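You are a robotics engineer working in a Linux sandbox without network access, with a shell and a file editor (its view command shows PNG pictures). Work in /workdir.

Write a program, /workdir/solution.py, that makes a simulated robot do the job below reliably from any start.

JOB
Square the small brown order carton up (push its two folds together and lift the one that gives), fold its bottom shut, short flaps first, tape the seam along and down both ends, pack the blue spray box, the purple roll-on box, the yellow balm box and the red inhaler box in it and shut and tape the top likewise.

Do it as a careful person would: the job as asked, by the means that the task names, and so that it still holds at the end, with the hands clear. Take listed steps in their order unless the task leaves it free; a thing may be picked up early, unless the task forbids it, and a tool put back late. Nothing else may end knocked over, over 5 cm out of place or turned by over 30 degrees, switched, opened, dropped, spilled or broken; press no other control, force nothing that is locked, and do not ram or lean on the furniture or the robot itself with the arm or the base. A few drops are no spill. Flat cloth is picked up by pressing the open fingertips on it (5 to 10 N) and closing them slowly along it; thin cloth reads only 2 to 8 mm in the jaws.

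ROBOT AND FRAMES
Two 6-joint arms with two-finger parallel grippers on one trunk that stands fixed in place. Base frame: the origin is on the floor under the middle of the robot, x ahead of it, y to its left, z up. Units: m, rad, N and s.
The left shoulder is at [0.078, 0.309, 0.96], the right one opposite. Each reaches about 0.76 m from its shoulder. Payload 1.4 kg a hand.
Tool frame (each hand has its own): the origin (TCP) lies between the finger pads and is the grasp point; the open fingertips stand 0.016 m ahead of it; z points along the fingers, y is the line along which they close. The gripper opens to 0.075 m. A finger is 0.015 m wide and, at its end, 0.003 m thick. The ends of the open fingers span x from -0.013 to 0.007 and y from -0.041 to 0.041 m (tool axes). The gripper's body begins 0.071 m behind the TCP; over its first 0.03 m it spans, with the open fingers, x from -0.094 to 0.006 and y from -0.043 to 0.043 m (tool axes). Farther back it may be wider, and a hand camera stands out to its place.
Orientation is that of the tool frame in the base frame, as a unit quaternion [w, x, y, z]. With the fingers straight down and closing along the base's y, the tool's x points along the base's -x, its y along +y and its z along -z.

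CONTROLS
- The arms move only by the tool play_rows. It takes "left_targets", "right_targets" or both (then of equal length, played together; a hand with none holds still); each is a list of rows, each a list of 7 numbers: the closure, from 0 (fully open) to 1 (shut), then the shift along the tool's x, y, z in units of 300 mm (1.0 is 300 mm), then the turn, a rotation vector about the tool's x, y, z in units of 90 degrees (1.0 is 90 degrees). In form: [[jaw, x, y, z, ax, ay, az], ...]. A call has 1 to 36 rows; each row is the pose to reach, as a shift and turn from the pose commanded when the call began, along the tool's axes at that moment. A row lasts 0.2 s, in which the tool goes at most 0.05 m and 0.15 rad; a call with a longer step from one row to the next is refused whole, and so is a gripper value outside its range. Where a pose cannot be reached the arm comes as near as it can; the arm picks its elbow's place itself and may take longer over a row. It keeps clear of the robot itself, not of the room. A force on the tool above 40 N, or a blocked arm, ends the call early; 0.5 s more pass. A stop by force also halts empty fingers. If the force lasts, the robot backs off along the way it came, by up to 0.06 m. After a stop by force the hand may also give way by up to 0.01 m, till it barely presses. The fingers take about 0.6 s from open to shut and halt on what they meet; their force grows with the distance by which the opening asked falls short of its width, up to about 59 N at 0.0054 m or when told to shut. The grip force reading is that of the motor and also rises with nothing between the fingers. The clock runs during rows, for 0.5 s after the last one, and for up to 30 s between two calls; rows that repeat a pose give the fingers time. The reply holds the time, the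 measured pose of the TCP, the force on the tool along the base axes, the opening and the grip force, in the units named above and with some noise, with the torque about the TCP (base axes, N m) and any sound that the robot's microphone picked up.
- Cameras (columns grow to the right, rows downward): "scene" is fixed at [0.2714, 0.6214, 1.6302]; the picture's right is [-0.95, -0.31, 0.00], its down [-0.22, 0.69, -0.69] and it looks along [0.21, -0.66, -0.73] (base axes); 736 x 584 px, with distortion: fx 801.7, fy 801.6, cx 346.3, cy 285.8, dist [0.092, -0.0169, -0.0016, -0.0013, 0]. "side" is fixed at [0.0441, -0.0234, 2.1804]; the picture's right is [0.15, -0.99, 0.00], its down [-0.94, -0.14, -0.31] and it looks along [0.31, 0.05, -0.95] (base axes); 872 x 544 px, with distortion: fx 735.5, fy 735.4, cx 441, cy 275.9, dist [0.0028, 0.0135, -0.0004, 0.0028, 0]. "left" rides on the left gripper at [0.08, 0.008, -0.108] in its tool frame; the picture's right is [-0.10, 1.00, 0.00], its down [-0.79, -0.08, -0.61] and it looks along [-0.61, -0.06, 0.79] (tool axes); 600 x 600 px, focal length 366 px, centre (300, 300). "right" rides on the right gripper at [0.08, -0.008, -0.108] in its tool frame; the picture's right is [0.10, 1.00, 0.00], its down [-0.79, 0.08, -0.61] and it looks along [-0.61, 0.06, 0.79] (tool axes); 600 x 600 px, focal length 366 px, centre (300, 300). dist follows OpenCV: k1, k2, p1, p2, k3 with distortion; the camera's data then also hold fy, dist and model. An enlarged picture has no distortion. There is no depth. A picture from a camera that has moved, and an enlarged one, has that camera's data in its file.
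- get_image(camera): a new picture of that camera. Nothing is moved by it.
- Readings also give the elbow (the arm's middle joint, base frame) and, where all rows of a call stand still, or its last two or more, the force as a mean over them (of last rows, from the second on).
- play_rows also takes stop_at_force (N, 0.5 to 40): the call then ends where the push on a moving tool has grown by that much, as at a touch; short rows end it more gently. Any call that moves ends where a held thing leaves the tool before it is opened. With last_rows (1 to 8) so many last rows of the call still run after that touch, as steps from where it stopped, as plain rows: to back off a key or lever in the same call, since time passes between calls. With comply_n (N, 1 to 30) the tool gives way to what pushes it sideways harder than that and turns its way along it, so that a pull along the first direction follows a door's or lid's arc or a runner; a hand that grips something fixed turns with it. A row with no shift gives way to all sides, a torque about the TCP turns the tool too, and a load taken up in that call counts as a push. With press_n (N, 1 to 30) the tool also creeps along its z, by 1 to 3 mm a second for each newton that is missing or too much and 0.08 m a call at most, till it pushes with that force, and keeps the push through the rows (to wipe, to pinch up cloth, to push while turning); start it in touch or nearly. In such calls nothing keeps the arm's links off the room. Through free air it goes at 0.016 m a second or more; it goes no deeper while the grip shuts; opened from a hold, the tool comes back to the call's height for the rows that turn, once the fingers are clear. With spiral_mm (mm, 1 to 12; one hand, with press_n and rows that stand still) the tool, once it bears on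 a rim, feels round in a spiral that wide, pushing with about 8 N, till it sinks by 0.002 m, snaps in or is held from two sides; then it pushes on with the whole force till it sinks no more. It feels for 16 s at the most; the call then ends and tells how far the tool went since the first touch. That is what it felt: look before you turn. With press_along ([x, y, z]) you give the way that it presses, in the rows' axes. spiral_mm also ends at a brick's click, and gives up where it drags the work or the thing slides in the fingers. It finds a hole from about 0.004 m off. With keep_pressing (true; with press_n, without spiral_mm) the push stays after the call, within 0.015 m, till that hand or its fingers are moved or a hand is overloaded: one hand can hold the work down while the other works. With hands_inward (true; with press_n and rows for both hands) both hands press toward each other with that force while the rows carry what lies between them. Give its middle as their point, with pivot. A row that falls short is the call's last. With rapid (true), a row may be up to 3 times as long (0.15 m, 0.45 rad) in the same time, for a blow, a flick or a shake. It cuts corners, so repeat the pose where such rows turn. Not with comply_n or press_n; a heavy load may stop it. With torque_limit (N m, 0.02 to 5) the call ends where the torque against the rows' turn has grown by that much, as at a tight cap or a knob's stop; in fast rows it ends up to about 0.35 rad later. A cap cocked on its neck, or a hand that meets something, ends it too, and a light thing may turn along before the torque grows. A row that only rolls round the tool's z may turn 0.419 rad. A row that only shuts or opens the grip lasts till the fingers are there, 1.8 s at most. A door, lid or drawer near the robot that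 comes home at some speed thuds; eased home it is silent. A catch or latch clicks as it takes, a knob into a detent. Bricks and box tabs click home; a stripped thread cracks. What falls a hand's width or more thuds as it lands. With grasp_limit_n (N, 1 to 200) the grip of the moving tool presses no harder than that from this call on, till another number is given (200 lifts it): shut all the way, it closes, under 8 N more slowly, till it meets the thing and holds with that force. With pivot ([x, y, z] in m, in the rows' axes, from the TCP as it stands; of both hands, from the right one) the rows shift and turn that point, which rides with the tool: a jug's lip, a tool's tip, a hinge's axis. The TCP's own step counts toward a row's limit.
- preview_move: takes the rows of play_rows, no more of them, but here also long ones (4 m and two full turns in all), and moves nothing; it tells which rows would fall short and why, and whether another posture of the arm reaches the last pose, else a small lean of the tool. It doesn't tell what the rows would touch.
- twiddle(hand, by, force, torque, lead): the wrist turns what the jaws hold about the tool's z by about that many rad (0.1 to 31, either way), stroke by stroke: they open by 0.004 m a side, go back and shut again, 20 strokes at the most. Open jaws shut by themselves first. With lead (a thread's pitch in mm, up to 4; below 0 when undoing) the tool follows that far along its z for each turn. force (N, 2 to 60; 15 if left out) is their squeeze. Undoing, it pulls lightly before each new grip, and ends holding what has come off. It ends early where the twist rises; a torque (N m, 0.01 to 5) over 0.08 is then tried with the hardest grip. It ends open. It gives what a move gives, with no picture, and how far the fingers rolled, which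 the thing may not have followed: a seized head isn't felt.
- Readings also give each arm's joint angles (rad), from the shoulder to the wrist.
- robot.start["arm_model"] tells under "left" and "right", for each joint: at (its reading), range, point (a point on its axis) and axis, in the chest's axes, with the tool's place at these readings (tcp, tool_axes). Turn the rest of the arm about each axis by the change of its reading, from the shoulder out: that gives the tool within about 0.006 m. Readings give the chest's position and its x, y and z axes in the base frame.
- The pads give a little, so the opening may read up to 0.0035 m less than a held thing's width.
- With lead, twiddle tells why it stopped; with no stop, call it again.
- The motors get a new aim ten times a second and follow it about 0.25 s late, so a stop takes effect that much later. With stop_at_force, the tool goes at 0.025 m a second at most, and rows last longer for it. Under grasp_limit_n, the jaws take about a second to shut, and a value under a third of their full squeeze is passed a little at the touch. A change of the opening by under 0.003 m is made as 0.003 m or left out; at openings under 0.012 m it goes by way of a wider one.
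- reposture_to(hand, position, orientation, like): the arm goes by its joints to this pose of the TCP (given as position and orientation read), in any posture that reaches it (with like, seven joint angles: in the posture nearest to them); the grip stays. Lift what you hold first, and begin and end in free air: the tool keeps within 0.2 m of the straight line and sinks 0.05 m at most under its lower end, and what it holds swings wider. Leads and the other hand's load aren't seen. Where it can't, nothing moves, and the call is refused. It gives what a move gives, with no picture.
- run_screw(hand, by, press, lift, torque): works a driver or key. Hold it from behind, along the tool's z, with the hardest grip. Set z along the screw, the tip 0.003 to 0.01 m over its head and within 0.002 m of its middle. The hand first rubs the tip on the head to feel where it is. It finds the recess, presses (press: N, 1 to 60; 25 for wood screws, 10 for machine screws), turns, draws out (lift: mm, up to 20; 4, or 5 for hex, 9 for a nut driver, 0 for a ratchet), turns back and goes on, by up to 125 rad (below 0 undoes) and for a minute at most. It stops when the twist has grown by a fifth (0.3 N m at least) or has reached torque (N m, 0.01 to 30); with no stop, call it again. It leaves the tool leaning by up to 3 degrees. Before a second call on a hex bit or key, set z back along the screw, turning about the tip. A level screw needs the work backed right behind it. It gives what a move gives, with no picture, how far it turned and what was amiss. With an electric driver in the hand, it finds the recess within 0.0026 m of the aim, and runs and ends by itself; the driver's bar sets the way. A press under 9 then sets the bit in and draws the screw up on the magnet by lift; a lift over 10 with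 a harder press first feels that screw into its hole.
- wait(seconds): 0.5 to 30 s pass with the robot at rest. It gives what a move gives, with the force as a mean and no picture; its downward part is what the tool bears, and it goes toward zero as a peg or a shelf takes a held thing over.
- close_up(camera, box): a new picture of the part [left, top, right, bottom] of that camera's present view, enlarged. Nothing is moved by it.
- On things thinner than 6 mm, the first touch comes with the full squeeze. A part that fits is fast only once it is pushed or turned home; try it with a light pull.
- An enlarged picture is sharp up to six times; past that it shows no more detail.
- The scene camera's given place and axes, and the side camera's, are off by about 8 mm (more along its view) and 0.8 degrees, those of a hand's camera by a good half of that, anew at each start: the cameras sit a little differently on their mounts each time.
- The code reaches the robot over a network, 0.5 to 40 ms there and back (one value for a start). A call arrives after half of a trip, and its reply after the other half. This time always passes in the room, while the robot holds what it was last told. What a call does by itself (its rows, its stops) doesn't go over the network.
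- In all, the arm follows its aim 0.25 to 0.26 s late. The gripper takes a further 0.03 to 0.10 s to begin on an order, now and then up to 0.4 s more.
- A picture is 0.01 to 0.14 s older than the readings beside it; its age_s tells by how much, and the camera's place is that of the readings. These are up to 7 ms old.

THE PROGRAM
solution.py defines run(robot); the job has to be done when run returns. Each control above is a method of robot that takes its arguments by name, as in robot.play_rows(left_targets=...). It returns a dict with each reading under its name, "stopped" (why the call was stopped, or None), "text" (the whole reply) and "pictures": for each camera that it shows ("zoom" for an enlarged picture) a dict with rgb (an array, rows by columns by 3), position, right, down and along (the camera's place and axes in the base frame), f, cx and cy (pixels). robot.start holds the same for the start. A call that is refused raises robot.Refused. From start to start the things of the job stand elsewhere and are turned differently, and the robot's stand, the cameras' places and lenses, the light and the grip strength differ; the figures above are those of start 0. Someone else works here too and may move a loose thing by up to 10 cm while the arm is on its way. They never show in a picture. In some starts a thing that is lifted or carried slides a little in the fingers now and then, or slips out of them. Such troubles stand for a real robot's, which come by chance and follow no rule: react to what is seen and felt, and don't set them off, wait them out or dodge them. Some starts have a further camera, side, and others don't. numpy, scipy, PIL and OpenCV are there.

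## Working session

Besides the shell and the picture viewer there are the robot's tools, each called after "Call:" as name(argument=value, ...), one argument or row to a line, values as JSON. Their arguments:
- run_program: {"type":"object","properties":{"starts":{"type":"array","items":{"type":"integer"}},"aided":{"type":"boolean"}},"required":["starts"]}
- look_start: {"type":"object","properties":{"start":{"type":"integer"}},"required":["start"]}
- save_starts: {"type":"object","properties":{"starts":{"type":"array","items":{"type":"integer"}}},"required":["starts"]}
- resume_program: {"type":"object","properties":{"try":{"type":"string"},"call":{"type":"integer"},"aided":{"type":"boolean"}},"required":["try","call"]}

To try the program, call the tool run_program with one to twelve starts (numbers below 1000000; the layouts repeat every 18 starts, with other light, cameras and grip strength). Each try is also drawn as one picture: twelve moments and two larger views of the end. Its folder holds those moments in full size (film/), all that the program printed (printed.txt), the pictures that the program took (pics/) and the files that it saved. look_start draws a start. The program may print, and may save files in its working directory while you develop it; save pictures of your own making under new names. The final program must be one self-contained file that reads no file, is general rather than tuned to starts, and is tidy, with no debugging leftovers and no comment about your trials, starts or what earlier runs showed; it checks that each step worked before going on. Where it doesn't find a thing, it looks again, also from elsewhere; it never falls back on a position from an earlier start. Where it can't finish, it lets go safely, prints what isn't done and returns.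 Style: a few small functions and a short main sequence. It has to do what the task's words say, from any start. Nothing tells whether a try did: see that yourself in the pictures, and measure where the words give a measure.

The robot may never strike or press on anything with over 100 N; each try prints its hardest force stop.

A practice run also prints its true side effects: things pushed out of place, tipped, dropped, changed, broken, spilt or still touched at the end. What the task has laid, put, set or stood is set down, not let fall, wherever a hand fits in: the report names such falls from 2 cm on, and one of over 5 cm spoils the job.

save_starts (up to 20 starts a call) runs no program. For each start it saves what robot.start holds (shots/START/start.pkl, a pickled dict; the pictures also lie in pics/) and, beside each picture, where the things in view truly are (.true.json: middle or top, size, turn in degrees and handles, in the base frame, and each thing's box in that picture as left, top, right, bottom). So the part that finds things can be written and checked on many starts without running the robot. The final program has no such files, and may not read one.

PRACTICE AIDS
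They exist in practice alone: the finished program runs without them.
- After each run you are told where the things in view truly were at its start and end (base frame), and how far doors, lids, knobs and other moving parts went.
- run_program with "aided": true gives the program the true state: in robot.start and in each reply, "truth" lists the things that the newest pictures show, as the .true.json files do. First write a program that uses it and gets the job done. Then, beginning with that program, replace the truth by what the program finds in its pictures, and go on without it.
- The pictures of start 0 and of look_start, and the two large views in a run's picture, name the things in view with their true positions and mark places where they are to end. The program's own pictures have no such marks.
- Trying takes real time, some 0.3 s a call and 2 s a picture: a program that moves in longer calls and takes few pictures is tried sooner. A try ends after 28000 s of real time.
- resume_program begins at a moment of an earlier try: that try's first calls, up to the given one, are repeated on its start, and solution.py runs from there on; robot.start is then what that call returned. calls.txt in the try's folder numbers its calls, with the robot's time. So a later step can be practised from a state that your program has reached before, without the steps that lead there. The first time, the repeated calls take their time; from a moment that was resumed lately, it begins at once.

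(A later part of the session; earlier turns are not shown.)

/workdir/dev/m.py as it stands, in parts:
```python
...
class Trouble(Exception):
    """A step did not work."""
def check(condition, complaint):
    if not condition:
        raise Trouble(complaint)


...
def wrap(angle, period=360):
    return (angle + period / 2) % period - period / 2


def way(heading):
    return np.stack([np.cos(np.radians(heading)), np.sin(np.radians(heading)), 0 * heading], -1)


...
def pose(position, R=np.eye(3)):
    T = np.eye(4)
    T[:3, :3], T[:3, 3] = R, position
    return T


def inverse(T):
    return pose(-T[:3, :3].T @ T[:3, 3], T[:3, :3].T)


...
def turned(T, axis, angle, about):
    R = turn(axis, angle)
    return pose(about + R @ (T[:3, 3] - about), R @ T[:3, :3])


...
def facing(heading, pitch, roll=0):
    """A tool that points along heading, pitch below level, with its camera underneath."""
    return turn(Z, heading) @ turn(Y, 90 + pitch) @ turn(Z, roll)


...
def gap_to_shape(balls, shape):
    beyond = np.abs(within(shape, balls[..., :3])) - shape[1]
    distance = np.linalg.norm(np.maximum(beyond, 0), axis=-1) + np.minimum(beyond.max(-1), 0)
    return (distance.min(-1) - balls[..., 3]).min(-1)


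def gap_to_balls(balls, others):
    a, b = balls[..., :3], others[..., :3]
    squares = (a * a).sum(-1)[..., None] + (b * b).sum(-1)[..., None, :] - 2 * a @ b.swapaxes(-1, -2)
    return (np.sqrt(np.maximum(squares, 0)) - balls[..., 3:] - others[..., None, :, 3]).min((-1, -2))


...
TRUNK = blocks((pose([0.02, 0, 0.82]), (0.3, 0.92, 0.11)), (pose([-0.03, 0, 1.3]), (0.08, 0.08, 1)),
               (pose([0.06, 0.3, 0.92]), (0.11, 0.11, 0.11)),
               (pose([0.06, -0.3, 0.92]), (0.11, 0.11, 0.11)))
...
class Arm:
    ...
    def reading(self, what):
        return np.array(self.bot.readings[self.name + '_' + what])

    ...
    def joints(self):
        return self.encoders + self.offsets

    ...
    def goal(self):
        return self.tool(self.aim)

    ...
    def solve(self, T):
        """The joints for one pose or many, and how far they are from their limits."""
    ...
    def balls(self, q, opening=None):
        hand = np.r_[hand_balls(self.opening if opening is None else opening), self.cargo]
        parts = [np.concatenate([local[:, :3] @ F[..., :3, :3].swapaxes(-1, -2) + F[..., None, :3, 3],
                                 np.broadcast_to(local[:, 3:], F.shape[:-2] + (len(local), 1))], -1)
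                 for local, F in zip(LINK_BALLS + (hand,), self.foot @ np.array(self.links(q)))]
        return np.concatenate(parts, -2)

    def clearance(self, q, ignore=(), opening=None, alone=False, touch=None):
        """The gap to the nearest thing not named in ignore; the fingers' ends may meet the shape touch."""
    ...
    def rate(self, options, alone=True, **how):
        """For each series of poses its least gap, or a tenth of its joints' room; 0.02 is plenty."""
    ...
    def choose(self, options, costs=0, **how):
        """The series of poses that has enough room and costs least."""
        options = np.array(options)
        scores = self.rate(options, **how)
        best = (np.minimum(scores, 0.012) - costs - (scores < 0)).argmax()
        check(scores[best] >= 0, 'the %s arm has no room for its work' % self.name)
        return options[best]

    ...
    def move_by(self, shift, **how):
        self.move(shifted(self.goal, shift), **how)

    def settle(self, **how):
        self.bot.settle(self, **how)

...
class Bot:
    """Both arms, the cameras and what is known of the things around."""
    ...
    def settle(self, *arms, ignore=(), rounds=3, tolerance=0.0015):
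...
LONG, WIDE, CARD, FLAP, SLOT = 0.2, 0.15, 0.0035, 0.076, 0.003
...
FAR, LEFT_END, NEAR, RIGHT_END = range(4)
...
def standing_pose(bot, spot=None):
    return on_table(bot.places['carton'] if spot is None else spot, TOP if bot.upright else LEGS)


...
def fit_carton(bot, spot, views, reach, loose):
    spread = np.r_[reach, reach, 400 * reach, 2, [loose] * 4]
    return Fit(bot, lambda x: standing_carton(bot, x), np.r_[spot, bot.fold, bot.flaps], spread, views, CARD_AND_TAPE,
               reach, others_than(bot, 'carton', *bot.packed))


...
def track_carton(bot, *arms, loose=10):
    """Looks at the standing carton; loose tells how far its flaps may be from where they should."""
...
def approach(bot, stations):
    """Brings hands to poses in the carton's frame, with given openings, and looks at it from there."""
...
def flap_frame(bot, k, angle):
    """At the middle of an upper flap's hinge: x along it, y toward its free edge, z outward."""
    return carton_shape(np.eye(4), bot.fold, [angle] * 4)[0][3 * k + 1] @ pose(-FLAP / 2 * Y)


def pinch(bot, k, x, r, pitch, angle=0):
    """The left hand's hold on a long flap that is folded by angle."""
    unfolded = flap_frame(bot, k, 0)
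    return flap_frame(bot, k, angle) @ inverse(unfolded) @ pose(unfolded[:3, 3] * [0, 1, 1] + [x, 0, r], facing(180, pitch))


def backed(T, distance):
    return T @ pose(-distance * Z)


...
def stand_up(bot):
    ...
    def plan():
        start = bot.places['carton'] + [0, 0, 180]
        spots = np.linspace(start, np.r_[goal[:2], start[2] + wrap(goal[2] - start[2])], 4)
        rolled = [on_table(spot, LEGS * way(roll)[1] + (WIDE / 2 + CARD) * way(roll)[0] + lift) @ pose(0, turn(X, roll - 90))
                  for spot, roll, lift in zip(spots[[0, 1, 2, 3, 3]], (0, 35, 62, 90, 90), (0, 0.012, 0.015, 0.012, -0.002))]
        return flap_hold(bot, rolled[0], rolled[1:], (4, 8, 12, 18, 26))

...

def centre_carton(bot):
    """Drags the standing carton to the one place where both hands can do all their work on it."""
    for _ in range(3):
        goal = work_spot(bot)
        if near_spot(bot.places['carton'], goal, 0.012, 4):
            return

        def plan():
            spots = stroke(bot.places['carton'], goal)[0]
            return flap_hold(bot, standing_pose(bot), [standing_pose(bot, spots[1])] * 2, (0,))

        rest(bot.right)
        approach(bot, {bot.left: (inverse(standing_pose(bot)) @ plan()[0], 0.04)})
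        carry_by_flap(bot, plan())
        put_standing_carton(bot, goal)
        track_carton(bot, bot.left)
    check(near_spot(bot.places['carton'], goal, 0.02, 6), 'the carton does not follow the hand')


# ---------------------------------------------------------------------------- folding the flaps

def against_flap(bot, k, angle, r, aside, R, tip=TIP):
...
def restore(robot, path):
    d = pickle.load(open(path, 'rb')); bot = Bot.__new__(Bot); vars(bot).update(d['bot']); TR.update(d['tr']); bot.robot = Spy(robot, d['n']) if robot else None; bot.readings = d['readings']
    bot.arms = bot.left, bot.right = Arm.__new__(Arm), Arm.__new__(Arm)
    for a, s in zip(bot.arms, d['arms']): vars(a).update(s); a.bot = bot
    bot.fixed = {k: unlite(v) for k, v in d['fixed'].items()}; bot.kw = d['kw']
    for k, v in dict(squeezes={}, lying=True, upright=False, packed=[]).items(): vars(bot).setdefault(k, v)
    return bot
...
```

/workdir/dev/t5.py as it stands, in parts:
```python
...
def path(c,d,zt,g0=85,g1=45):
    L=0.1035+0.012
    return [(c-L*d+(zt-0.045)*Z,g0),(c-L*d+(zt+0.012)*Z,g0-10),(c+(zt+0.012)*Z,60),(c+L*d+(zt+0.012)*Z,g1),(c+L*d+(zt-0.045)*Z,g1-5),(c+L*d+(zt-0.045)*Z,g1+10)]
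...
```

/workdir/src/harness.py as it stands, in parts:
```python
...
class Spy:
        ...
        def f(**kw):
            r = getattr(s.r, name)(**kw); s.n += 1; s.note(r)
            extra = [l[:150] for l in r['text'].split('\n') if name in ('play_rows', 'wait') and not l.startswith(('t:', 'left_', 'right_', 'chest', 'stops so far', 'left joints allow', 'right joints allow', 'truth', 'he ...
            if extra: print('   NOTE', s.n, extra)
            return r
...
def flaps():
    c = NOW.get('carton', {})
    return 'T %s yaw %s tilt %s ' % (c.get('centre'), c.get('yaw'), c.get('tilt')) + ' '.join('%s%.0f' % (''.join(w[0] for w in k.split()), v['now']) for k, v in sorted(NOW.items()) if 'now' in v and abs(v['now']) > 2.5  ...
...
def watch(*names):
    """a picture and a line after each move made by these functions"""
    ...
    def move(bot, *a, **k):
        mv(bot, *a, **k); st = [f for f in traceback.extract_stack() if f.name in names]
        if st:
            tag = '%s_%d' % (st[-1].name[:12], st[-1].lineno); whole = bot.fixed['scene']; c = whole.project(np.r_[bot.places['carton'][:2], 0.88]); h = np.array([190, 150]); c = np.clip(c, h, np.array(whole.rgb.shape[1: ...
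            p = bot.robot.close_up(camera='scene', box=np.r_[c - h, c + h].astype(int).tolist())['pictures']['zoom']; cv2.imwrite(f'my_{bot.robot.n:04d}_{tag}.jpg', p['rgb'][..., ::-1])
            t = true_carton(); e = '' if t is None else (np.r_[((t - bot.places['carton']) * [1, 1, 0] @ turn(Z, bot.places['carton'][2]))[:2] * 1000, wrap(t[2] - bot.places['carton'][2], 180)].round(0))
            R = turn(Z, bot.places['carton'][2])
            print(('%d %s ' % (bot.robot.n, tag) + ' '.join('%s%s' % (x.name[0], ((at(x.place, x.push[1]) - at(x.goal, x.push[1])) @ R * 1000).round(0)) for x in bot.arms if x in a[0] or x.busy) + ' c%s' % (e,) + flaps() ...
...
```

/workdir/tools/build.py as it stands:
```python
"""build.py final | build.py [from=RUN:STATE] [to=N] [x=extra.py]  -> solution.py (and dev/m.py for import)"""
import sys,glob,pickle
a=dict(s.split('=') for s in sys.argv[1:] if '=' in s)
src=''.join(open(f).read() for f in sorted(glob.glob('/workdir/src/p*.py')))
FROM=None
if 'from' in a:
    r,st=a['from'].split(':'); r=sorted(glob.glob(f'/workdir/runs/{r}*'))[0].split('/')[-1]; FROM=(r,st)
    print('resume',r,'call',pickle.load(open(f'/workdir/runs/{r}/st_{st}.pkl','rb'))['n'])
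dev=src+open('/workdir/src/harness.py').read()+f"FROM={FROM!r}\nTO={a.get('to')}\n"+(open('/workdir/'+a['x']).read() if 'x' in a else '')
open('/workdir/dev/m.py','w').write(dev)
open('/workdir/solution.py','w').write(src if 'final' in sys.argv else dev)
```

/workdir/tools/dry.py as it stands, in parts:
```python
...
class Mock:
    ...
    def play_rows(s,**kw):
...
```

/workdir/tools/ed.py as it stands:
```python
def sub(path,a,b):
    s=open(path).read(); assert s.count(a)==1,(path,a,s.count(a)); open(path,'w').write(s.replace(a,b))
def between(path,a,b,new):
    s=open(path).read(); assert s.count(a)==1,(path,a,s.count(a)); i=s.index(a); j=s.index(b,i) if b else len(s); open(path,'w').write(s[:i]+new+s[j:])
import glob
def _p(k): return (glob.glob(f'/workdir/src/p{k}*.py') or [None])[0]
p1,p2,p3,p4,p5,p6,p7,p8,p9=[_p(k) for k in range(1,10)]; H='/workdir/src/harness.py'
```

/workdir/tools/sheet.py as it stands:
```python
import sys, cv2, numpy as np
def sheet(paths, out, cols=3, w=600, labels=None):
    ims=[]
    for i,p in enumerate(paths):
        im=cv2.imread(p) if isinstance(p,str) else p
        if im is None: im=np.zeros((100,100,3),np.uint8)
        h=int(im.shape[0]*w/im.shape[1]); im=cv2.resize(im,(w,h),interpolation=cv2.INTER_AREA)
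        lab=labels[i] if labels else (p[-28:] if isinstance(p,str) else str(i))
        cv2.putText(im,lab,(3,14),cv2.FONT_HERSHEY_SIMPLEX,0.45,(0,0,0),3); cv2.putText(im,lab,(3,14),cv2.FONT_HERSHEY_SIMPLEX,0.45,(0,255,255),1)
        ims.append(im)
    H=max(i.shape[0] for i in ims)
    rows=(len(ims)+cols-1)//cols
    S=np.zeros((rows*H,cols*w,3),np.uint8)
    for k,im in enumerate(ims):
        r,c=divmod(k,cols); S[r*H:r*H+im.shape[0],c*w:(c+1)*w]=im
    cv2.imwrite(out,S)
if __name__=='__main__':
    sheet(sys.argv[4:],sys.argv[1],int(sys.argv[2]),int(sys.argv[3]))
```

Call:
resume_program(
  try="071_start9",
  call=443,
  aided=true,
)

```text
start 9: the program ran to its end; ended at 683 s after 63 calls; force stops 0; side effects: order carton right is still touched; order carton right bottom is still touched; picture: runs/073_start9/film.png
truly, at the start (base frame, m): small brown order carton middle [0.42, -0.299, 0.742], turned -81.0 degrees; blue spray box middle [0.293, 0.153, 0.757], turned 174.0 degrees; small brown order carton inside top [0.374, -0.307, 0.818], turned -81.0 degrees; purple roll-on box middle [0.425, 0.077, 0.757], turned 27.0 degrees; yellow balm box middle [0.375, -0.021, 0.781], turned 0.0 degrees; red inhaler box middle [0.44, -0.103, 0.757], turned 162.0 degrees; small brown order carton left bottom flap middle [0.33, -0.289, 0.748], turned to 0.0 degrees (shut 90.0, open 0.0); small brown order carton front bottom flap middle [0.33, -0.314, 0.742], turned to 0.0 degrees (shut 90.0, open 0.0); small brown order carton left wall middle [0.416, -0.275, 0.748], turned to 2.0 degrees (shut 90.0, open 0.0); small brown order carton left top flap middle [0.502, -0.261, 0.748], turned to 0.0 degrees (shut 90.0, open 0.0);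 small brown order carton back bottom flap middle [0.354, -0.462, 0.751], turned to 0.0 degrees (shut 90.0, open 0.0); small brown order carton front top flap middle [0.51, -0.285, 0.742], turned to 0.0 degrees (shut 90.0, open 0.0); brown gift tray middle [0.5, 0.35, 0.755], turned -90.0 degrees; small brown order carton back wall middle [0.444, -0.447, 0.751], turned to 178.0 degrees (shut 90.0, open 0.0); small brown order carton right bottom flap middle [0.362, -0.486, 0.744], turned to -0.0 degrees (shut 90.0, open 0.0); small brown order carton right wall middle [0.448, -0.472, 0.744], turned to 2.0 degrees (shut 90.0, open 0.0)
truly, at the end (base frame, m): small brown order carton middle [0.284, -0.165, 0.869], turned -39.0 degrees; blue spray box middle [0.64, -0.341, 0.781], turned 0.0 degrees; small brown order carton inside top [0.333, -0.105, 0.916], turned -39.0 degrees; purple roll-on box middle [0.64, -0.414, 0.781], turned 1.0 degrees; yellow balm box middle [0.645, -0.55, 0.781], turned 0.0 degrees; red inhaler box middle [0.642, -0.48, 0.781], turned 1.0 degrees; small brown order carton right bottom flap middle [0.415, -0.172, 0.955], turned to 14.7 degrees (shut 90.0, open 0.0); small brown order carton front bottom flap middle [0.284, -0.165, 0.96], turned to -1.4 degrees (shut 90.0, open 0.0); small brown order carton back bottom flap middle [0.404, -0.062, 0.96], turned to -6.5 degrees (shut 90.0, open 0.0); small brown order carton right wall middle [0.421, -0.18, 0.869], turned to 79.7 degrees (shut 90.0, open 0.0); small brown order carton left bottom flap middle [0.267, -0.053, 0.956], turned to 5.5 degrees (shut 90.0, open 0.0); small brown order carton back wall middle [0.401, -0.065, 0.869], turned to 100.3 degrees (shut 90.0, open 0.0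); small brown order carton left wall middle [0.264, -0.05, 0.869], turned to 79.7 degrees (shut 90.0, open 0.0); small brown order carton right top flap middle [0.421, -0.18, 0.782], turned to -0.5 degrees (shut 90.0, open 0.0); small brown order carton front top flap middle [0.284, -0.165, 0.778], turned to 0.2 degrees (shut 90.0, open 0.0); small brown order carton back top flap middle [0.4, -0.065, 0.778], turned to 1.2 degrees (shut 90.0, open 0.0)
truly, parts that move: small brown order carton left bottom flap turns from 90 (shut) to 0 (open) degrees: 0 at the start, 0 to 18.9 on the way, 5.5 at the end; small brown order carton front bottom flap turns from 90 (shut) to 0 (open) degrees: 0 at the start, -1.8 to 0.6 on the way, -1.4 at the end; small brown order carton left wall turns from 90 (shut) to 0 (open) degrees: 2 at the start, 2 to 135 on the way, 79.7 at the end; small brown order carton left top flap turns from 90 (shut) to 0 (open) degrees: 0 at the start, 0 to 0 on the way, 0 at the end; small brown order carton back bottom flap turns from 90 (shut) to 0 (open) degrees: 0 at the start, -14.4 to 0 on the way, -6.5 at the end; small brown order carton front top flap turns from 90 (shut) to 0 (open) degrees: 0 at the start, -0.7 to 1.6 on the way, 0.2 at the end; small brown order carton back wall turns from 90 (shut) to 0 (open) degrees: 178 at the start, 45 to 178 on the way, 100.3 at the end; small brown order carton right bottom flap turns from 90 (shut) to 0 (open) degrees: -0 at the start, -0 to 25.4 on the way, 14.7 at the end
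  448 lying: fold 92.8 (true 92.7) err [-3.  1. -0.] at [  0.369  -0.122 -99.263]
452 carry_by_fla_1788 l[0 1 1] c[0 3 0] 0 lw93 rw93
454 carry_by_fla_1789 l[-1 -1 -6] c[-6 56 1] 21 bbf-6 lw91 rw91
   opening 0.0029
457 carry_by_fla_1792 l[-3 7 8] c[26 33 48] 83 bbf-6 lw84 rw84
460 carry_by_fla_1794 l[4 2 3] c[38 23 48] 90 lw82 rw82
   opening 0.0029
463 carry_by_fla_1797 l[6 -1 -5] c[37 22 48] 90 bbf-4 lw82 rw82
  466 carton [  0.382  -0.162 129.043] fold 82 [-4. -1.  0. -0.] err [-3.  0.  0.]  90 bbf-4 lw82 rw82 q 0.73 [117, 84, 177]
done 6 stand the carton up real 26s
== state 7 call 466 t=647
  472 carton [  0.382  -0.162 129.228] fold 82 [-4. -0.  0. -1.] err [-2.  0.  0.]  90 bbf-4 lw82 rw82 q 0.71 [118, 79, 102, 278]
474 fold_short_f_1871 l[5  0 -11] r[3 1 1] c[-2 -2 -0] 90 bbf-4 lw82 rw82
479 fold_short_f_1873 l[-3 0 5] r[-4 1 -1] c[-8 0 2] 90 bbf-4 lw83 rw83
481 fold_short_f_1875 l[-5 0 7] r[-2 0 -2] c[-8 0 2] 90 bbf-4 lbf11 lw83 rbf10 rw83
483 fold_short_f_1875 l[5  1 -12] r[-10 0  2] c[-8 6 6] 90 bbf-4 lbf19 lw80 rbf16 rw80
485 fold_short_f_1875 l[17 -2 -33] r[-18 -2  7] c[-13 26 19] 90 bbf-8 lbf10 lw66 rbf23 rw66
487 fold_short_f_1877 l[16  1 -23] r[-17 -3  5] c[-18 35 24] 90 bbf-12 lbf6 lw58 rbf24 rw58
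489 fold_short_f_1877 l[8 5 -6] r[-18 -4  5] c[-21 36 25] 90 bbf-13 lbf6 lw56 rbf25 rw56
491 fold_short_f_1879 l[8 5 -6] r[-32 -7 13] c[-21 36 26] 90 bbf-13 lbf6 lw55 rbf25 rw55
493 fold_short_f_1879 l[7 5 -5] r[-41 -13 21] c[-20 34 27] 90 bbf-14 lbf6 lw54 rbf25 rw54
495 fold_short_f_1879 l[7 5 -5] r[-50 -17 27] c[-20 34 27] 90 bbf-14 lbf6 lw54 rbf25 rw54
498 fold_short_f_1880 l[-5 0 11] r[-17 -13  4] c[21 27 30] 91 bbf-8 btf3 lbf5 lw47 rbf12 rw47
500 fold_short_f_1881 r[-16 -14  1] c[21 27 30] 91 bbf-9 btf4 lbf5 lw47 rbf12 rw47
FAILED at call 506 ['fold_flaps:1951', 'roll_long_flap:1890', 'approach:1740', 'h:2059', 'track_carton:1722', 'check:25'] Trouble('the carton is not where it should be')
== state fail call 506 t=683
```

```bash
cd /workdir; python3 tools/sheet.py v/a.png 3 500 runs/073_start9/my_0454* runs/073_start9/my_0460* runs/073_start9/my_0479* runs/073_start9/my_0481* runs/073_start9/my_0483* runs/073_start9/my_0485*
```

```text
(no output)
```

View /workdir/v/a.png

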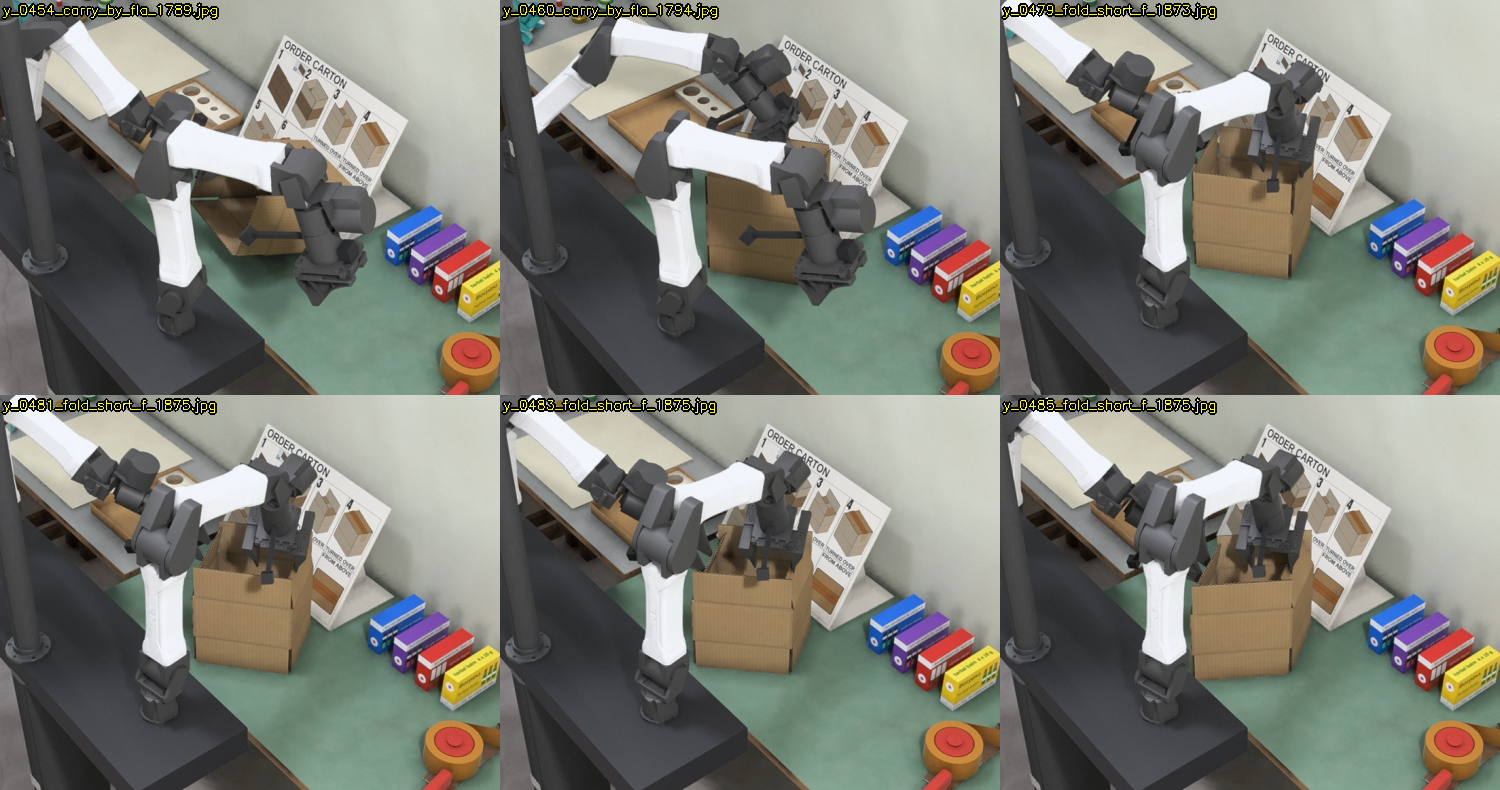

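```bash
cd /workdir
python3 - <<'E'
import sys; sys.path.insert(0,'tools')
from ed import *
sub(p7,"""        spots = np.linspace(start, np.r_[goal[:2], start[2] + wrap(goal[2] - start[2])], 4)
""","""        spots = np.linspace(start, np.r_[goal[:2], start[2] + wrap(goal[2] - start[2])], 3)
""")
sub(p7,"zip(spots[[0, 1, 2, 3, 3]], (0, 35, 62, 90, 90), (0, 0.012, 0.015, 0.012, -0.002))]","zip(spots[[0, 0, 1, 2, 2, 2]], (0, 40, 70, 90, 90, 90), (0, 0.035, 0.03, 0.03, 0.012, 0))]")
sub(p7,"""# ---------------------------------------------------------------------------- folding the flaps
""","""def true_up(bot):
    \"\"\"Shears the standing carton by its long flaps till it is square, or the short flaps would jam.\"\"\"
    left, right = bot.arms
    for overshoot in (2, 4, 7, 11, None):
        if abs(bot.fold - 90) < 2.5:
            return
        check(overshoot, 'the standing carton does not stay square')
        near = flap_frame(bot, NEAR, 0)[:3, 3] + [-0.02, 0, 0.06]
        options = [[standing_pose(bot) @ pose(near + lift * Z, facing(heading, pitch, 0)) for lift in (0, 0.05)]
                   for heading in (0, 180) for pitch in (90, 75, 105, 60, 120)]
        holds = {left: pinch(bot, FAR, 0.03, 0.055, 45, bot.flaps[FAR]),
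                 right: inverse(standing_pose(bot)) @ right.choose(options, ignore=('carton',), opening=0.04)[0]}
        K = approach(bot, {arm: (backed(T, 0.06), 0.04) for arm, T in holds.items()})
        bot.move({arm: [K @ T] for arm, T in holds.items()}, step=0.01)
        bot.settle(left, right)
        bot.move({left: [], right: []}, opening=0)
        wanted = 90 + (overshoot if bot.fold < 90 else -1)
        right.move_by(K[:3, :3] @ (way(wanted) - way(bot.fold)) * WIDE, step=0.004)
        bot.settle(left, right)
        bot.move({left: [], right: []}, opening=0.04)
        bot.move({arm: [backed(arm.goal, 0.06)] for arm in bot.arms}, step=0.012)
        bot.fold = 90
        track_carton(bot, left, right)


# ---------------------------------------------------------------------------- folding the flaps
""")
sub(p7,"""    centre_carton(bot)
    fold_short""","""    centre_carton(bot)
    true_up(bot)
    fold_short""")
sub(p7,"400 * reach, 2, [loose] * 4]","400 * reach, 4, [loose] * 4]")
E
cat > x/a.py <<'E'
watch('true_up','fold_short_flaps','roll_long_flap','press_far_flap','press_near_flap')
E
python3 tools/build.py from=073_start9:7 x=x/a.py; V=1 python3 tools/dry.py 9 | tail -3
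```

```text
resume 073_start9 call 466
== state 8 call 582 t=112

t=112 calls=59 {'arms': (0.017, ['push_flaps:1877']), 'trunkL': (0.039, ['roll_long_flap:1923']), 'trunkR': (0.051, ['press_far_flap:1944']), 'roomL': (0.445, ['press_far_flap:1948']), 'roomR': (0.099, ['approach:1739'])}
```

Call:
resume_program(
  try="073_start9",
  call=466,
  aided=true,
)

```text
start 9: the program ran to its end; ended at 672 s after 20 calls; force stops 0; side effects: none; picture: runs/074_start9/film.png
truly, at the start (base frame, m): small brown order carton middle [0.42, -0.299, 0.742], turned -81.0 degrees; blue spray box middle [0.293, 0.153, 0.757], turned 174.0 degrees; small brown order carton inside top [0.374, -0.307, 0.818], turned -81.0 degrees; purple roll-on box middle [0.425, 0.077, 0.757], turned 27.0 degrees; yellow balm box middle [0.375, -0.021, 0.781], turned 0.0 degrees; red inhaler box middle [0.44, -0.103, 0.757], turned 162.0 degrees; small brown order carton left bottom flap middle [0.33, -0.289, 0.748], turned to 0.0 degrees (shut 90.0, open 0.0); small brown order carton front bottom flap middle [0.33, -0.314, 0.742], turned to 0.0 degrees (shut 90.0, open 0.0); small brown order carton left wall middle [0.416, -0.275, 0.748], turned to 2.0 degrees (shut 90.0, open 0.0); small brown order carton left top flap middle [0.502, -0.261, 0.748], turned to 0.0 degrees (shut 90.0, open 0.0); small brown order carton back bottom flap middle [0.354, -0.462, 0.751], turned to 0.0 degrees (shut 90.0, open 0.0); small brown order carton front top flap middle [0.51, -0.285, 0.742], turned to 0.0 degrees (shut 90.0, open 0.0); brown gift tray middle [0.5, 0.35, 0.755], turned -90.0 degrees; small brown order carton back wall middle [0.444, -0.447, 0.751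], turned to 178.0 degrees (shut 90.0, open 0.0); small brown order carton right bottom flap middle [0.362, -0.486, 0.744], turned to -0.0 degrees (shut 90.0, open 0.0); small brown order carton right wall middle [0.448, -0.472, 0.744], turned to 2.0 degrees (shut 90.0, open 0.0)
truly, at the end (base frame, m): small brown order carton middle [0.333, -0.229, 0.869], turned -49.0 degrees; blue spray box middle [0.64, -0.341, 0.781], turned 0.0 degrees; small brown order carton inside top [0.391, -0.179, 0.916], turned -49.0 degrees; purple roll-on box middle [0.64, -0.414, 0.781], turned 1.0 degrees; yellow balm box middle [0.645, -0.55, 0.781], turned 0.0 degrees; red inhaler box middle [0.642, -0.48, 0.781], turned 1.0 degrees; small brown order carton front bottom flap middle [0.333, -0.229, 0.96], turned to 0.0 degrees (shut 90.0, open 0.0); small brown order carton back bottom flap middle [0.45, -0.124, 0.96], turned to -5.1 degrees (shut 90.0, open 0.0); small brown order carton left bottom flap middle [0.324, -0.101, 0.956], turned to -0.2 degrees (shut 90.0, open 0.0); small brown order carton back wall middle [0.448, -0.127, 0.869], turned to 88.9 degrees (shut 90.0, open 0.0); small brown order carton right bottom flap middle [0.457, -0.255, 0.956], turned to -0.0 degrees (shut 90.0, open 0.0); small brown order carton left wall middle [0.324, -0.101, 0.869], turned to 91.1 degrees (shut 90.0, open 0.0); small brown order carton right wall middle [0.457, -0.255, 0.869], turned to 91.1 degrees (shut 90.0, open 0.0); small brown order carton back top flap middle [0.447, -0.127, 0.778], turned to 1.5 degrees (shut 90.0, open 0.0); small brown order carton front top flap middle [0.333, -0.23, 0.778], turned to -0.4 degrees (shut 90.0, open 0.0); small brown order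 carton left top flap middle [0.324, -0.101, 0.782], turned to 0.0 degrees (shut 90.0, open 0.0)
truly, parts that move: small brown order carton left bottom flap turns from 90 (shut) to 0 (open) degrees: 0 at the start, -0.2 to 0 on the way, -0.2 at the end; small brown order carton front bottom flap turns from 90 (shut) to 0 (open) degrees: 0 at the start, 0 to 2.7 on the way, 0 at the end; small brown order carton left wall turns from 90 (shut) to 0 (open) degrees: 2 at the start, 2 to 93.2 on the way, 91.1 at the end; small brown order carton left top flap turns from 90 (shut) to 0 (open) degrees: 0 at the start, 0 to 0 on the way, 0 at the end; small brown order carton back bottom flap turns from 90 (shut) to 0 (open) degrees: 0 at the start, -6.1 to 0 on the way, -5.1 at the end; small brown order carton front top flap turns from 90 (shut) to 0 (open) degrees: 0 at the start, -2.6 to 1.5 on the way, -0.4 at the end; small brown order carton back wall turns from 90 (shut) to 0 (open) degrees: 178 at the start, 86.8 to 178 on the way, 88.9 at the end; small brown order carton right bottom flap turns from 90 (shut) to 0 (open) degrees: -0 at the start, -0 to -0 on the way, -0 at the end
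  473 carton [  0.381  -0.163 129.006] fold 82 [-4.  0.  0. -0.] err [-3. -0.  0.]  90 bbf-4 lw82 rw82 q 0.76 [117, 219, 159, 169]
475 true_up_1854 l[4 -1 -3] r[2 1 5] c[-2 -3 -0] 90 bbf-4 lw83 rw83
480 true_up_1856 l[-1 -2 0] r[1 -1 4] c[-5 -5 -2] 90 bbf-4 ftf-3 lw85 rw85
482 true_up_1858 r[2 -1 4] c[-17 -5 -1] 90 bbf-4 lw93 rw93
   NOTE 486 ["right hand out of reach, approached as far as the arm can: row 1 (row 1: the arm can't take that pose from this posture; short by 0.0 m and 0.07 rad)"]
FAILED at call 486 ['fold_flaps:1975', 'true_up:1860', 'move:2106', 'move:479', 'send:443', 'take:452'] Trouble('a move ended early: out of reach')
== state fail call 486 t=672
```

```bash
cd /workdir; cat > /tmp/q.py <<'E'
import sys; sys.path.insert(0,'/workdir/dev')
from m import *
b=restore(None,'/workdir/runs/074_start9/st_fail.pkl'); a=b.right
print(a.encoders, a.offsets, b.readings['text'][-900:])
K=standing_pose(b); near = flap_frame(b, NEAR, 0)[:3, 3] + [-0.02, 0, 0.06]
for h in (0,180):
  for p in (60,75,90,105,120):
    for ro in (0,-15,15):
      T=K@pose(near,facing(h,p,0)); T=turned(T,K[:3,0],ro,T[:3,3]); o=np.array([[T,backed(T,0.06)]]); print(h,p,ro,a.solve(o[0])[1], a.solve(o[0])[0][1], a.rate(o,ignore=('carton',)))
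E
python3 /tmp/q.py
```

```text
[ 0.66  -0.065  2.025  1.122  2.091 -1.646] [-0.003  0.014  0.004  0.03  -0.005  0.034] 0.05, -0.06]
left_opening: 0.0398
left_gripper_force: 0.1
left_joint angles: [0.761, 0.501, 0.0, 1.351, 0.529, 1.396, 0.024]
left_elbow: [0.1659, 0.1991, 1.192]
right_position: [0.3454, -0.2314, 0.9902]
right_orientation: [0.096, 0.88, -0.399, 0.24]
right_contact_force: [-0.6, 0.6, -0.3]
right_mean force: [-0.06, 0.14, 0.37]
right_ft_torque: [-0.01, -0.01, -0.02]
right_opening: 0.0403
right_gripper_force: 0.0
right_joint angles: [0.66, -0.065, 0.0, 2.025, 1.122, 2.091, -1.646]
right_elbow: [0.0621, -0.2981, 1.223]
right hand out of reach, approached as far as the arm can: row 1 (row 1: the arm can't take that pose from this posture; short by 0.0 m and 0.07 rad)
left joints allow a turn about the tool's z of: [0.698, -1.571]
right joints allow a turn about the tool's z of: [4.014, -0.349]
chest position: [0.0, 0.0001, 0.9599]
chest axes: [[1.0, 0.0, 0.0], [0.0, 1.0, 0.0], [0.0, 0.0, 1.0]]
0 60 0 [-0.128 -0.312] [ 0.08   0.282  1.313  1.878  1.147 -2.24 ] [-0.031]
0 60 -15 [-0.25  -0.388] [-0.039  0.065  1.587  1.695  1.022 -2.414] [-0.039]
0 60 15 [-0.25 -0.54] [ 0.167  0.543  0.994  2.106  1.239 -2.097] [-0.054]
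0 75 0 [ 0.062 -0.138] [ 0.25   0.12   1.445  1.704  1.332 -2.015] [-0.014]
0 75 -15 [-0.008 -0.102] [ 0.143 -0.142  1.731  1.481  1.213 -2.127] [-0.01]
0 75 15 [-0.12  -0.391] [ 0.323  0.406  1.13   1.956  1.413 -1.921] [-0.039]
0 90 0 [ 0.23  -0.008] [ 0.455  0.01   1.573  1.573  1.566 -1.796] [-0.001]
0 90 -15 [0.198 0.177] [ 0.393 -0.277  1.856  1.327  1.494 -1.848] [0.018]
0 90 15 [-0.013 -0.268] [ 0.496  0.303  1.277  1.834  1.613 -1.751] [-0.027]
0 105 0 [0.316 0.071] [ 0.671 -0.031  1.689  1.495  1.825 -1.581] [0.007]
0 105 -15 [0.378 0.318] [ 0.669 -0.31   1.953  1.248  1.822 -1.581] [0.02]
0 105 15 [ 0.07 -0.18] [ 0.673  0.245  1.424  1.745  1.827 -1.581] [-0.018]
0 120 0 [0.368 0.1  ] [ 0.863  0.002  1.789  1.466  2.075 -1.362] [0.01]
0 120 -15 [0.548 0.326] [ 0.901 -0.233  2.017  1.239  2.127 -1.317] [0.02]
0 120 15 [ 0.129 -0.126] [ 0.837  0.237  1.567  1.691  2.038 -1.405] [-0.013]
180 60 0 [0.359 0.088] [ 0.571 -0.034  1.65   1.477  2.084  1.445] [0.009]
180 60 -15 [0.622 0.346] [ 0.541 -0.324  1.927  1.22   2.048  1.421] [0.02]
180 60 15 [ 0.096 -0.177] [0.591 0.255 1.367 1.743 2.109 1.467] [-0.018]
180 75 0 [0.309 0.064] [0.356 0.018 1.552 1.502 1.815 1.236] [0.006]
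180 75 -15 [0.568 0.326] [ 0.27  -0.268  1.843  1.239  1.707  1.171] [0.02]
180 75 15 [ 0.048 -0.217] [0.413 0.316 1.24  1.783 1.888 1.298] [-0.022]
180 90 0 [ 0.229 -0.015] [0.165 0.134 1.442 1.581 1.57  1.055] [-0.002]
180 90 -15 [0.474 0.234] [ 0.049 -0.12   1.733  1.332  1.419  0.955] [0.02]
180 90 15 [-0.021 -0.293] [0.247 0.418 1.119 1.858 1.678 1.15 ] [-0.029]
180 105 0 [ 0.122 -0.131] [0.015 0.294 1.331 1.697 1.368 0.888] [-0.013]
180 105 -15 [0.342 0.091] [-0.1    0.083  1.604  1.475  1.207  0.755] [0.009]
180 105 15 [-0.104 -0.39 ] [0.103 0.547 1.015 1.955 1.491 1.013] [-0.039]
180 120 0 [-0.005 -0.271] [-0.094  0.479  1.225  1.836  1.209  0.725] [-0.027]
180 120 -15 [ 0.176 -0.086] [-0.189  0.316  1.464  1.652  1.059  0.558] [-0.009]
180 120 15 [-0.196 -0.494] [-0.015  0.687  0.942  2.06   1.33   0.881] [-0.049]
```

```bash
cd /workdir; sed -n '1853,1863p' runs/074_start9/solution.py; tail -8 runs/074_start9/calls.txt; cat > /tmp/q.py <<'E'
import sys; sys.path.insert(0,'/workdir/dev')
from m import *
b=restore(None,'/workdir/runs/074_start9/st_fail.pkl'); 
print(gap_to_balls(b.left.balls(b.left.joints),b.right.balls(b.right.joints)))
a=b.right; B=a.balls(a.joints); print(a.clearance(a.joints[None],ignore=('carton',)), gap_to_shape(B,TRUNK))
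print(b.readings['text'][:500])
E
python3 /tmp/q.py; python3 tools/sheet.py v/a.png 2 700 runs/074_start9/my_0482* runs/074_start9/film/*11*
```

```text
        K = approach(bot, {arm: (backed(T, 0.06), 0.04) for arm, T in holds.items()})
        bot.move({arm: [K @ T] for arm, T in holds.items()}, step=0.01)
        bot.settle(left, right)
        bot.move({left: [], right: []}, opening=0)
        wanted = 90 + (overshoot if bot.fold < 90 else -1)
        right.move_by(K[:3, :3] @ (way(wanted) - way(bot.fold)) * WIDE, step=0.004)
        bot.settle(left, right)
        bot.move({left: [], right: []}, opening=0.04)
        bot.move({arm: [backed(arm.goal, 0.06)] for arm in bot.arms}, step=0.012)
        bot.fold = 90
        track_carton(bot, left, right)
479 666.3 s play_rows
480 666.3 s close_up
481 668.3 s play_rows
482 668.3 s close_up
483 669.0 s play_rows
484 669.7 s play_rows
485 670.5 s play_rows
486 672.2 s play_rows
0.023528571091319735
[0.024] 0.06040261151367852
t: 672.2
left_position: [0.4242, -0.0877, 0.9793]
left_orientation: [0.312, 0.362, 0.851, -0.216]
left_contact_force: [-3.0, 4.5, -2.8]
left_mean force: [-4.57, 5.95, -2.9]
left_ft_torque: [-0.07, -0.05, -0.06]
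left_opening: 0.0398
left_gripper_force: 0.1
left_joint angles: [0.761, 0.501, 0.0, 1.351, 0.529, 1.396, 0.024]
left_elbow: [0.1659, 0.1991, 1.192]
right_position: [0.3454, -0.2314, 0.9902]
right_orientation: [0.096, 0.88, -0.399, 0.24]
right_contact_force: [-0.6, 0.6, -0.3]
right_mean fo
```

View /workdir/v/a.png

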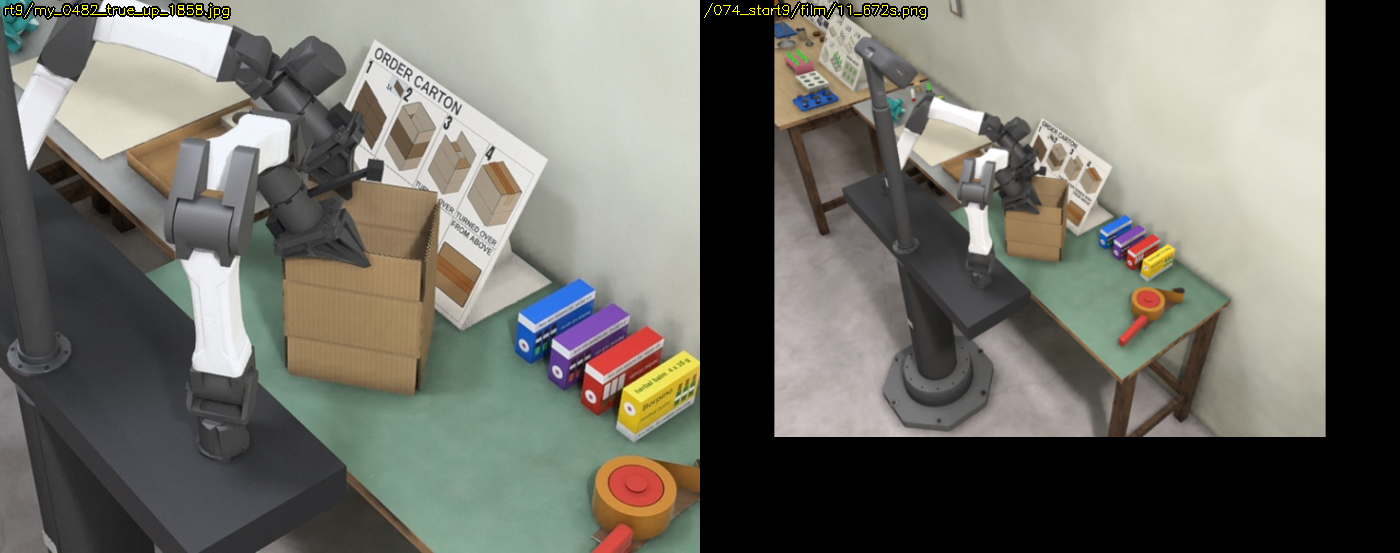

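```bash
cd /workdir; cat > solution.py <<'E'
def run(robot):
    def p(tag,r):
        print(tag, r.get('right_joint angles'), r.get('right_position'), [l[:230] for l in r['text'].split('\n') if not l.startswith(('t:','left','right_','chest','truth','stops so far','right joints'))])
    p('start',robot.start)
    p('prev0',robot.preview_move(right_targets=[[1,0,0,0,0,0,0]]))
    p('prev1',robot.preview_move(right_targets=[[0.467,0,0,0,0,0,0]]))
    p('prev2',robot.preview_move(right_targets=[[0.467,0,0,0,0,0,0]],left_targets=[[0.467,0,0,0,0,0,0]]))
    p('zero',robot.play_rows(right_targets=[[1,0,0,0,0,0,0]]))
    p('open',robot.play_rows(right_targets=[[0.467,0,0,0,0,0,0]]))
    p('again',robot.play_rows(right_targets=[[0.467,0,0,0,0,0,0]]))
    p('lopen',robot.play_rows(left_targets=[[0.467,0,0,0,0,0,0]]))
    p('again',robot.play_rows(right_targets=[[0.467,0,0,0,0,0,0]]))
    p('back',robot.play_rows(right_targets=[[0.467,0,0,-0.1,0,0,0]]))
    p('both',robot.play_rows(right_targets=[[0.467,0,0,0,0,0,0]],left_targets=[[0.467,0,0,-0.1,0,0,0]]))
    r=robot.play_rows(right_targets=[[0.467,0,0,0,0,0,0]]); p('again',r)
    p('repost',robot.reposture_to(hand='right',position=r['right_position'],orientation=r['right_orientation'],like=r['right_joint angles']))
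E
```

```text
(no output)
```

Call:
resume_program(
  try="074_start9",
  call=485,
  aided=true,
)

```text
start 9: the program ran to its end; ended at 678 s after 12 calls; force stops 0; side effects: none; picture: runs/075_start9/film.png
truly, at the start (base frame, m): small brown order carton middle [0.42, -0.299, 0.742], turned -81.0 degrees; blue spray box middle [0.293, 0.153, 0.757], turned 174.0 degrees; small brown order carton inside top [0.374, -0.307, 0.818], turned -81.0 degrees; purple roll-on box middle [0.425, 0.077, 0.757], turned 27.0 degrees; yellow balm box middle [0.375, -0.021, 0.781], turned 0.0 degrees; red inhaler box middle [0.44, -0.103, 0.757], turned 162.0 degrees; small brown order carton left bottom flap middle [0.33, -0.289, 0.748], turned to 0.0 degrees (shut 90.0, open 0.0); small brown order carton front bottom flap middle [0.33, -0.314, 0.742], turned to 0.0 degrees (shut 90.0, open 0.0); small brown order carton left wall middle [0.416, -0.275, 0.748], turned to 2.0 degrees (shut 90.0, open 0.0); small brown order carton left top flap middle [0.502, -0.261, 0.748], turned to 0.0 degrees (shut 90.0, open 0.0); small brown order carton back bottom flap middle [0.354, -0.462, 0.751], turned to 0.0 degrees (shut 90.0, open 0.0); small brown order carton front top flap middle [0.51, -0.285, 0.742], turned to 0.0 degrees (shut 90.0, open 0.0); brown gift tray middle [0.5, 0.35, 0.755], turned -90.0 degrees; small brown order carton back wall middle [0.444, -0.447, 0.751], turned to 178.0 degrees (shut 90.0, open 0.0); small brown order carton right bottom flap middle [0.362, -0.486, 0.744], turned to -0.0 degrees (shut 90.0, open 0.0); small brown order carton right wall middle [0.448, -0.472, 0.744], turned to 2.0 degrees (shut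 90.0, open 0.0)
truly, at the end (base frame, m): small brown order carton middle [0.333, -0.229, 0.869], turned -49.0 degrees; blue spray box middle [0.64, -0.341, 0.781], turned 0.0 degrees; small brown order carton inside top [0.392, -0.179, 0.916], turned -49.0 degrees; purple roll-on box middle [0.64, -0.414, 0.781], turned 1.0 degrees; yellow balm box middle [0.645, -0.55, 0.781], turned 0.0 degrees; red inhaler box middle [0.642, -0.48, 0.781], turned 1.0 degrees; small brown order carton front bottom flap middle [0.333, -0.23, 0.96], turned to -1.4 degrees (shut 90.0, open 0.0); small brown order carton back bottom flap middle [0.451, -0.124, 0.96], turned to -6.0 degrees (shut 90.0, open 0.0); small brown order carton left bottom flap middle [0.325, -0.1, 0.956], turned to -0.2 degrees (shut 90.0, open 0.0); small brown order carton right bottom flap middle [0.457, -0.255, 0.956], turned to -0.0 degrees (shut 90.0, open 0.0); small brown order carton back wall middle [0.448, -0.127, 0.869], turned to 89.0 degrees (shut 90.0, open 0.0); small brown order carton left wall middle [0.325, -0.1, 0.869], turned to 91.0 degrees (shut 90.0, open 0.0); small brown order carton right wall middle [0.457, -0.255, 0.869], turned to 91.0 degrees (shut 90.0, open 0.0); small brown order carton front top flap middle [0.333, -0.229, 0.778], turned to -0.3 degrees (shut 90.0, open 0.0); small brown order carton back top flap middle [0.448, -0.127, 0.778], turned to 1.5 degrees (shut 90.0, open 0.0); small brown order carton left top flap middle [0.325, -0.1, 0.782], turned to 0.0 degrees (shut 90.0, open 0.0)
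truly, parts that move: small brown order carton left bottom flap turns from 90 (shut) to 0 (open) degrees: 0 at the start, -0.2 to 0 on the way, -0.2 at the end; small brown order carton front bottom flap turns from 90 (shut) to 0 (open) degrees: 0 at the start, -2 to 2.7 on the way, -1.4 at the end; small brown order carton left wall turns from 90 (shut) to 0 (open) degrees: 2 at the start, 2 to 93.2 on the way, 91 at the end; small brown order carton left top flap turns from 90 (shut) to 0 (open) degrees: 0 at the start, 0 to 0 on the way, 0 at the end; small brown order carton back bottom flap turns from 90 (shut) to 0 (open) degrees: 0 at the start, -6 to 0 on the way, -6 at the end; small brown order carton front top flap turns from 90 (shut) to 0 (open) degrees: 0 at the start, -2.6 to 1.5 on the way, -0.3 at the end; small brown order carton back wall turns from 90 (shut) to 0 (open) degrees: 178 at the start, 86.8 to 178 on the way, 89 at the end; small brown order carton right bottom flap turns from 90 (shut) to 0 (open) degrees: -0 at the start, -0 to -0 on the way, -0 at the end
start [0.656, -0.061, 0.0, 2.026, 1.121, 2.093, -1.641] [0.3457, -0.2328, 0.9892] []
prev0 None None ['every row is in reach']
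prev1 None None ['every row is in reach']
prev2 None None ['every row is in reach']
zero [0.656, -0.063, 0.0, 2.028, 1.119, 2.093, -1.641] [0.3455, -0.2329, 0.9893] []
open [0.658, -0.065, 0.0, 2.025, 1.121, 2.093, -1.646] [0.3458, -0.2316, 0.9903] ["right hand out of reach, approached as far as the arm can: row 1 (row 1: the arm can't take that pose from this posture; short by 0.0 m and 0.07 rad)"]
again [0.658, -0.065, 0.0, 2.025, 1.121, 2.093, -1.646] [0.3459, -0.2316, 0.9903] []
lopen [0.658, -0.065, 0.0, 2.025, 1.121, 2.093, -1.646] [0.3459, -0.2316, 0.9903] []
again [0.658, -0.065, 0.0, 2.025, 1.121, 2.093, -1.646] [0.3459, -0.2316, 0.9903] []
back [0.668, -0.089, 0.0, 2.023, 1.15, 2.091, -1.639] [0.34, -0.2332, 0.9961] []
both [0.668, -0.093, 0.0, 2.023, 1.159, 2.091, -1.637] [0.3384, -0.2341, 0.9966] []
again [0.668, -0.093, 0.0, 2.023, 1.159, 2.091, -1.637] [0.3384, -0.2341, 0.9966] []
repost [0.667, -0.091, 0.0, 2.023, 1.157, 2.091, -1.639] [0.3387, -0.2343, 0.9964] []
```

```bash
cd /workdir; cat > x/a.py <<'E'
watch('fold_short_flaps','roll_long_flap','press_far_flap','press_near_flap')
def take(self, reply, arms=()):
    self.readings = reply
    if any(f.name in ('true_up',) for f in traceback.extract_stack()) and self.right in arms:
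        a=self.right; q,_=a.solve(a.foot@a.command); print('  T',self.robot.n,'cmd-enc',(q-a.offsets*0-np.delete(a.reading('joint angles'),2)).round(3),'trim',a.trim.round(3))
    if reply['stopped']: raise Trouble(reply['stopped'])
Bot.take=take
E
python3 tools/build.py from=073_start9:7 x=x/a.py
```

```text
resume 073_start9 call 466
```

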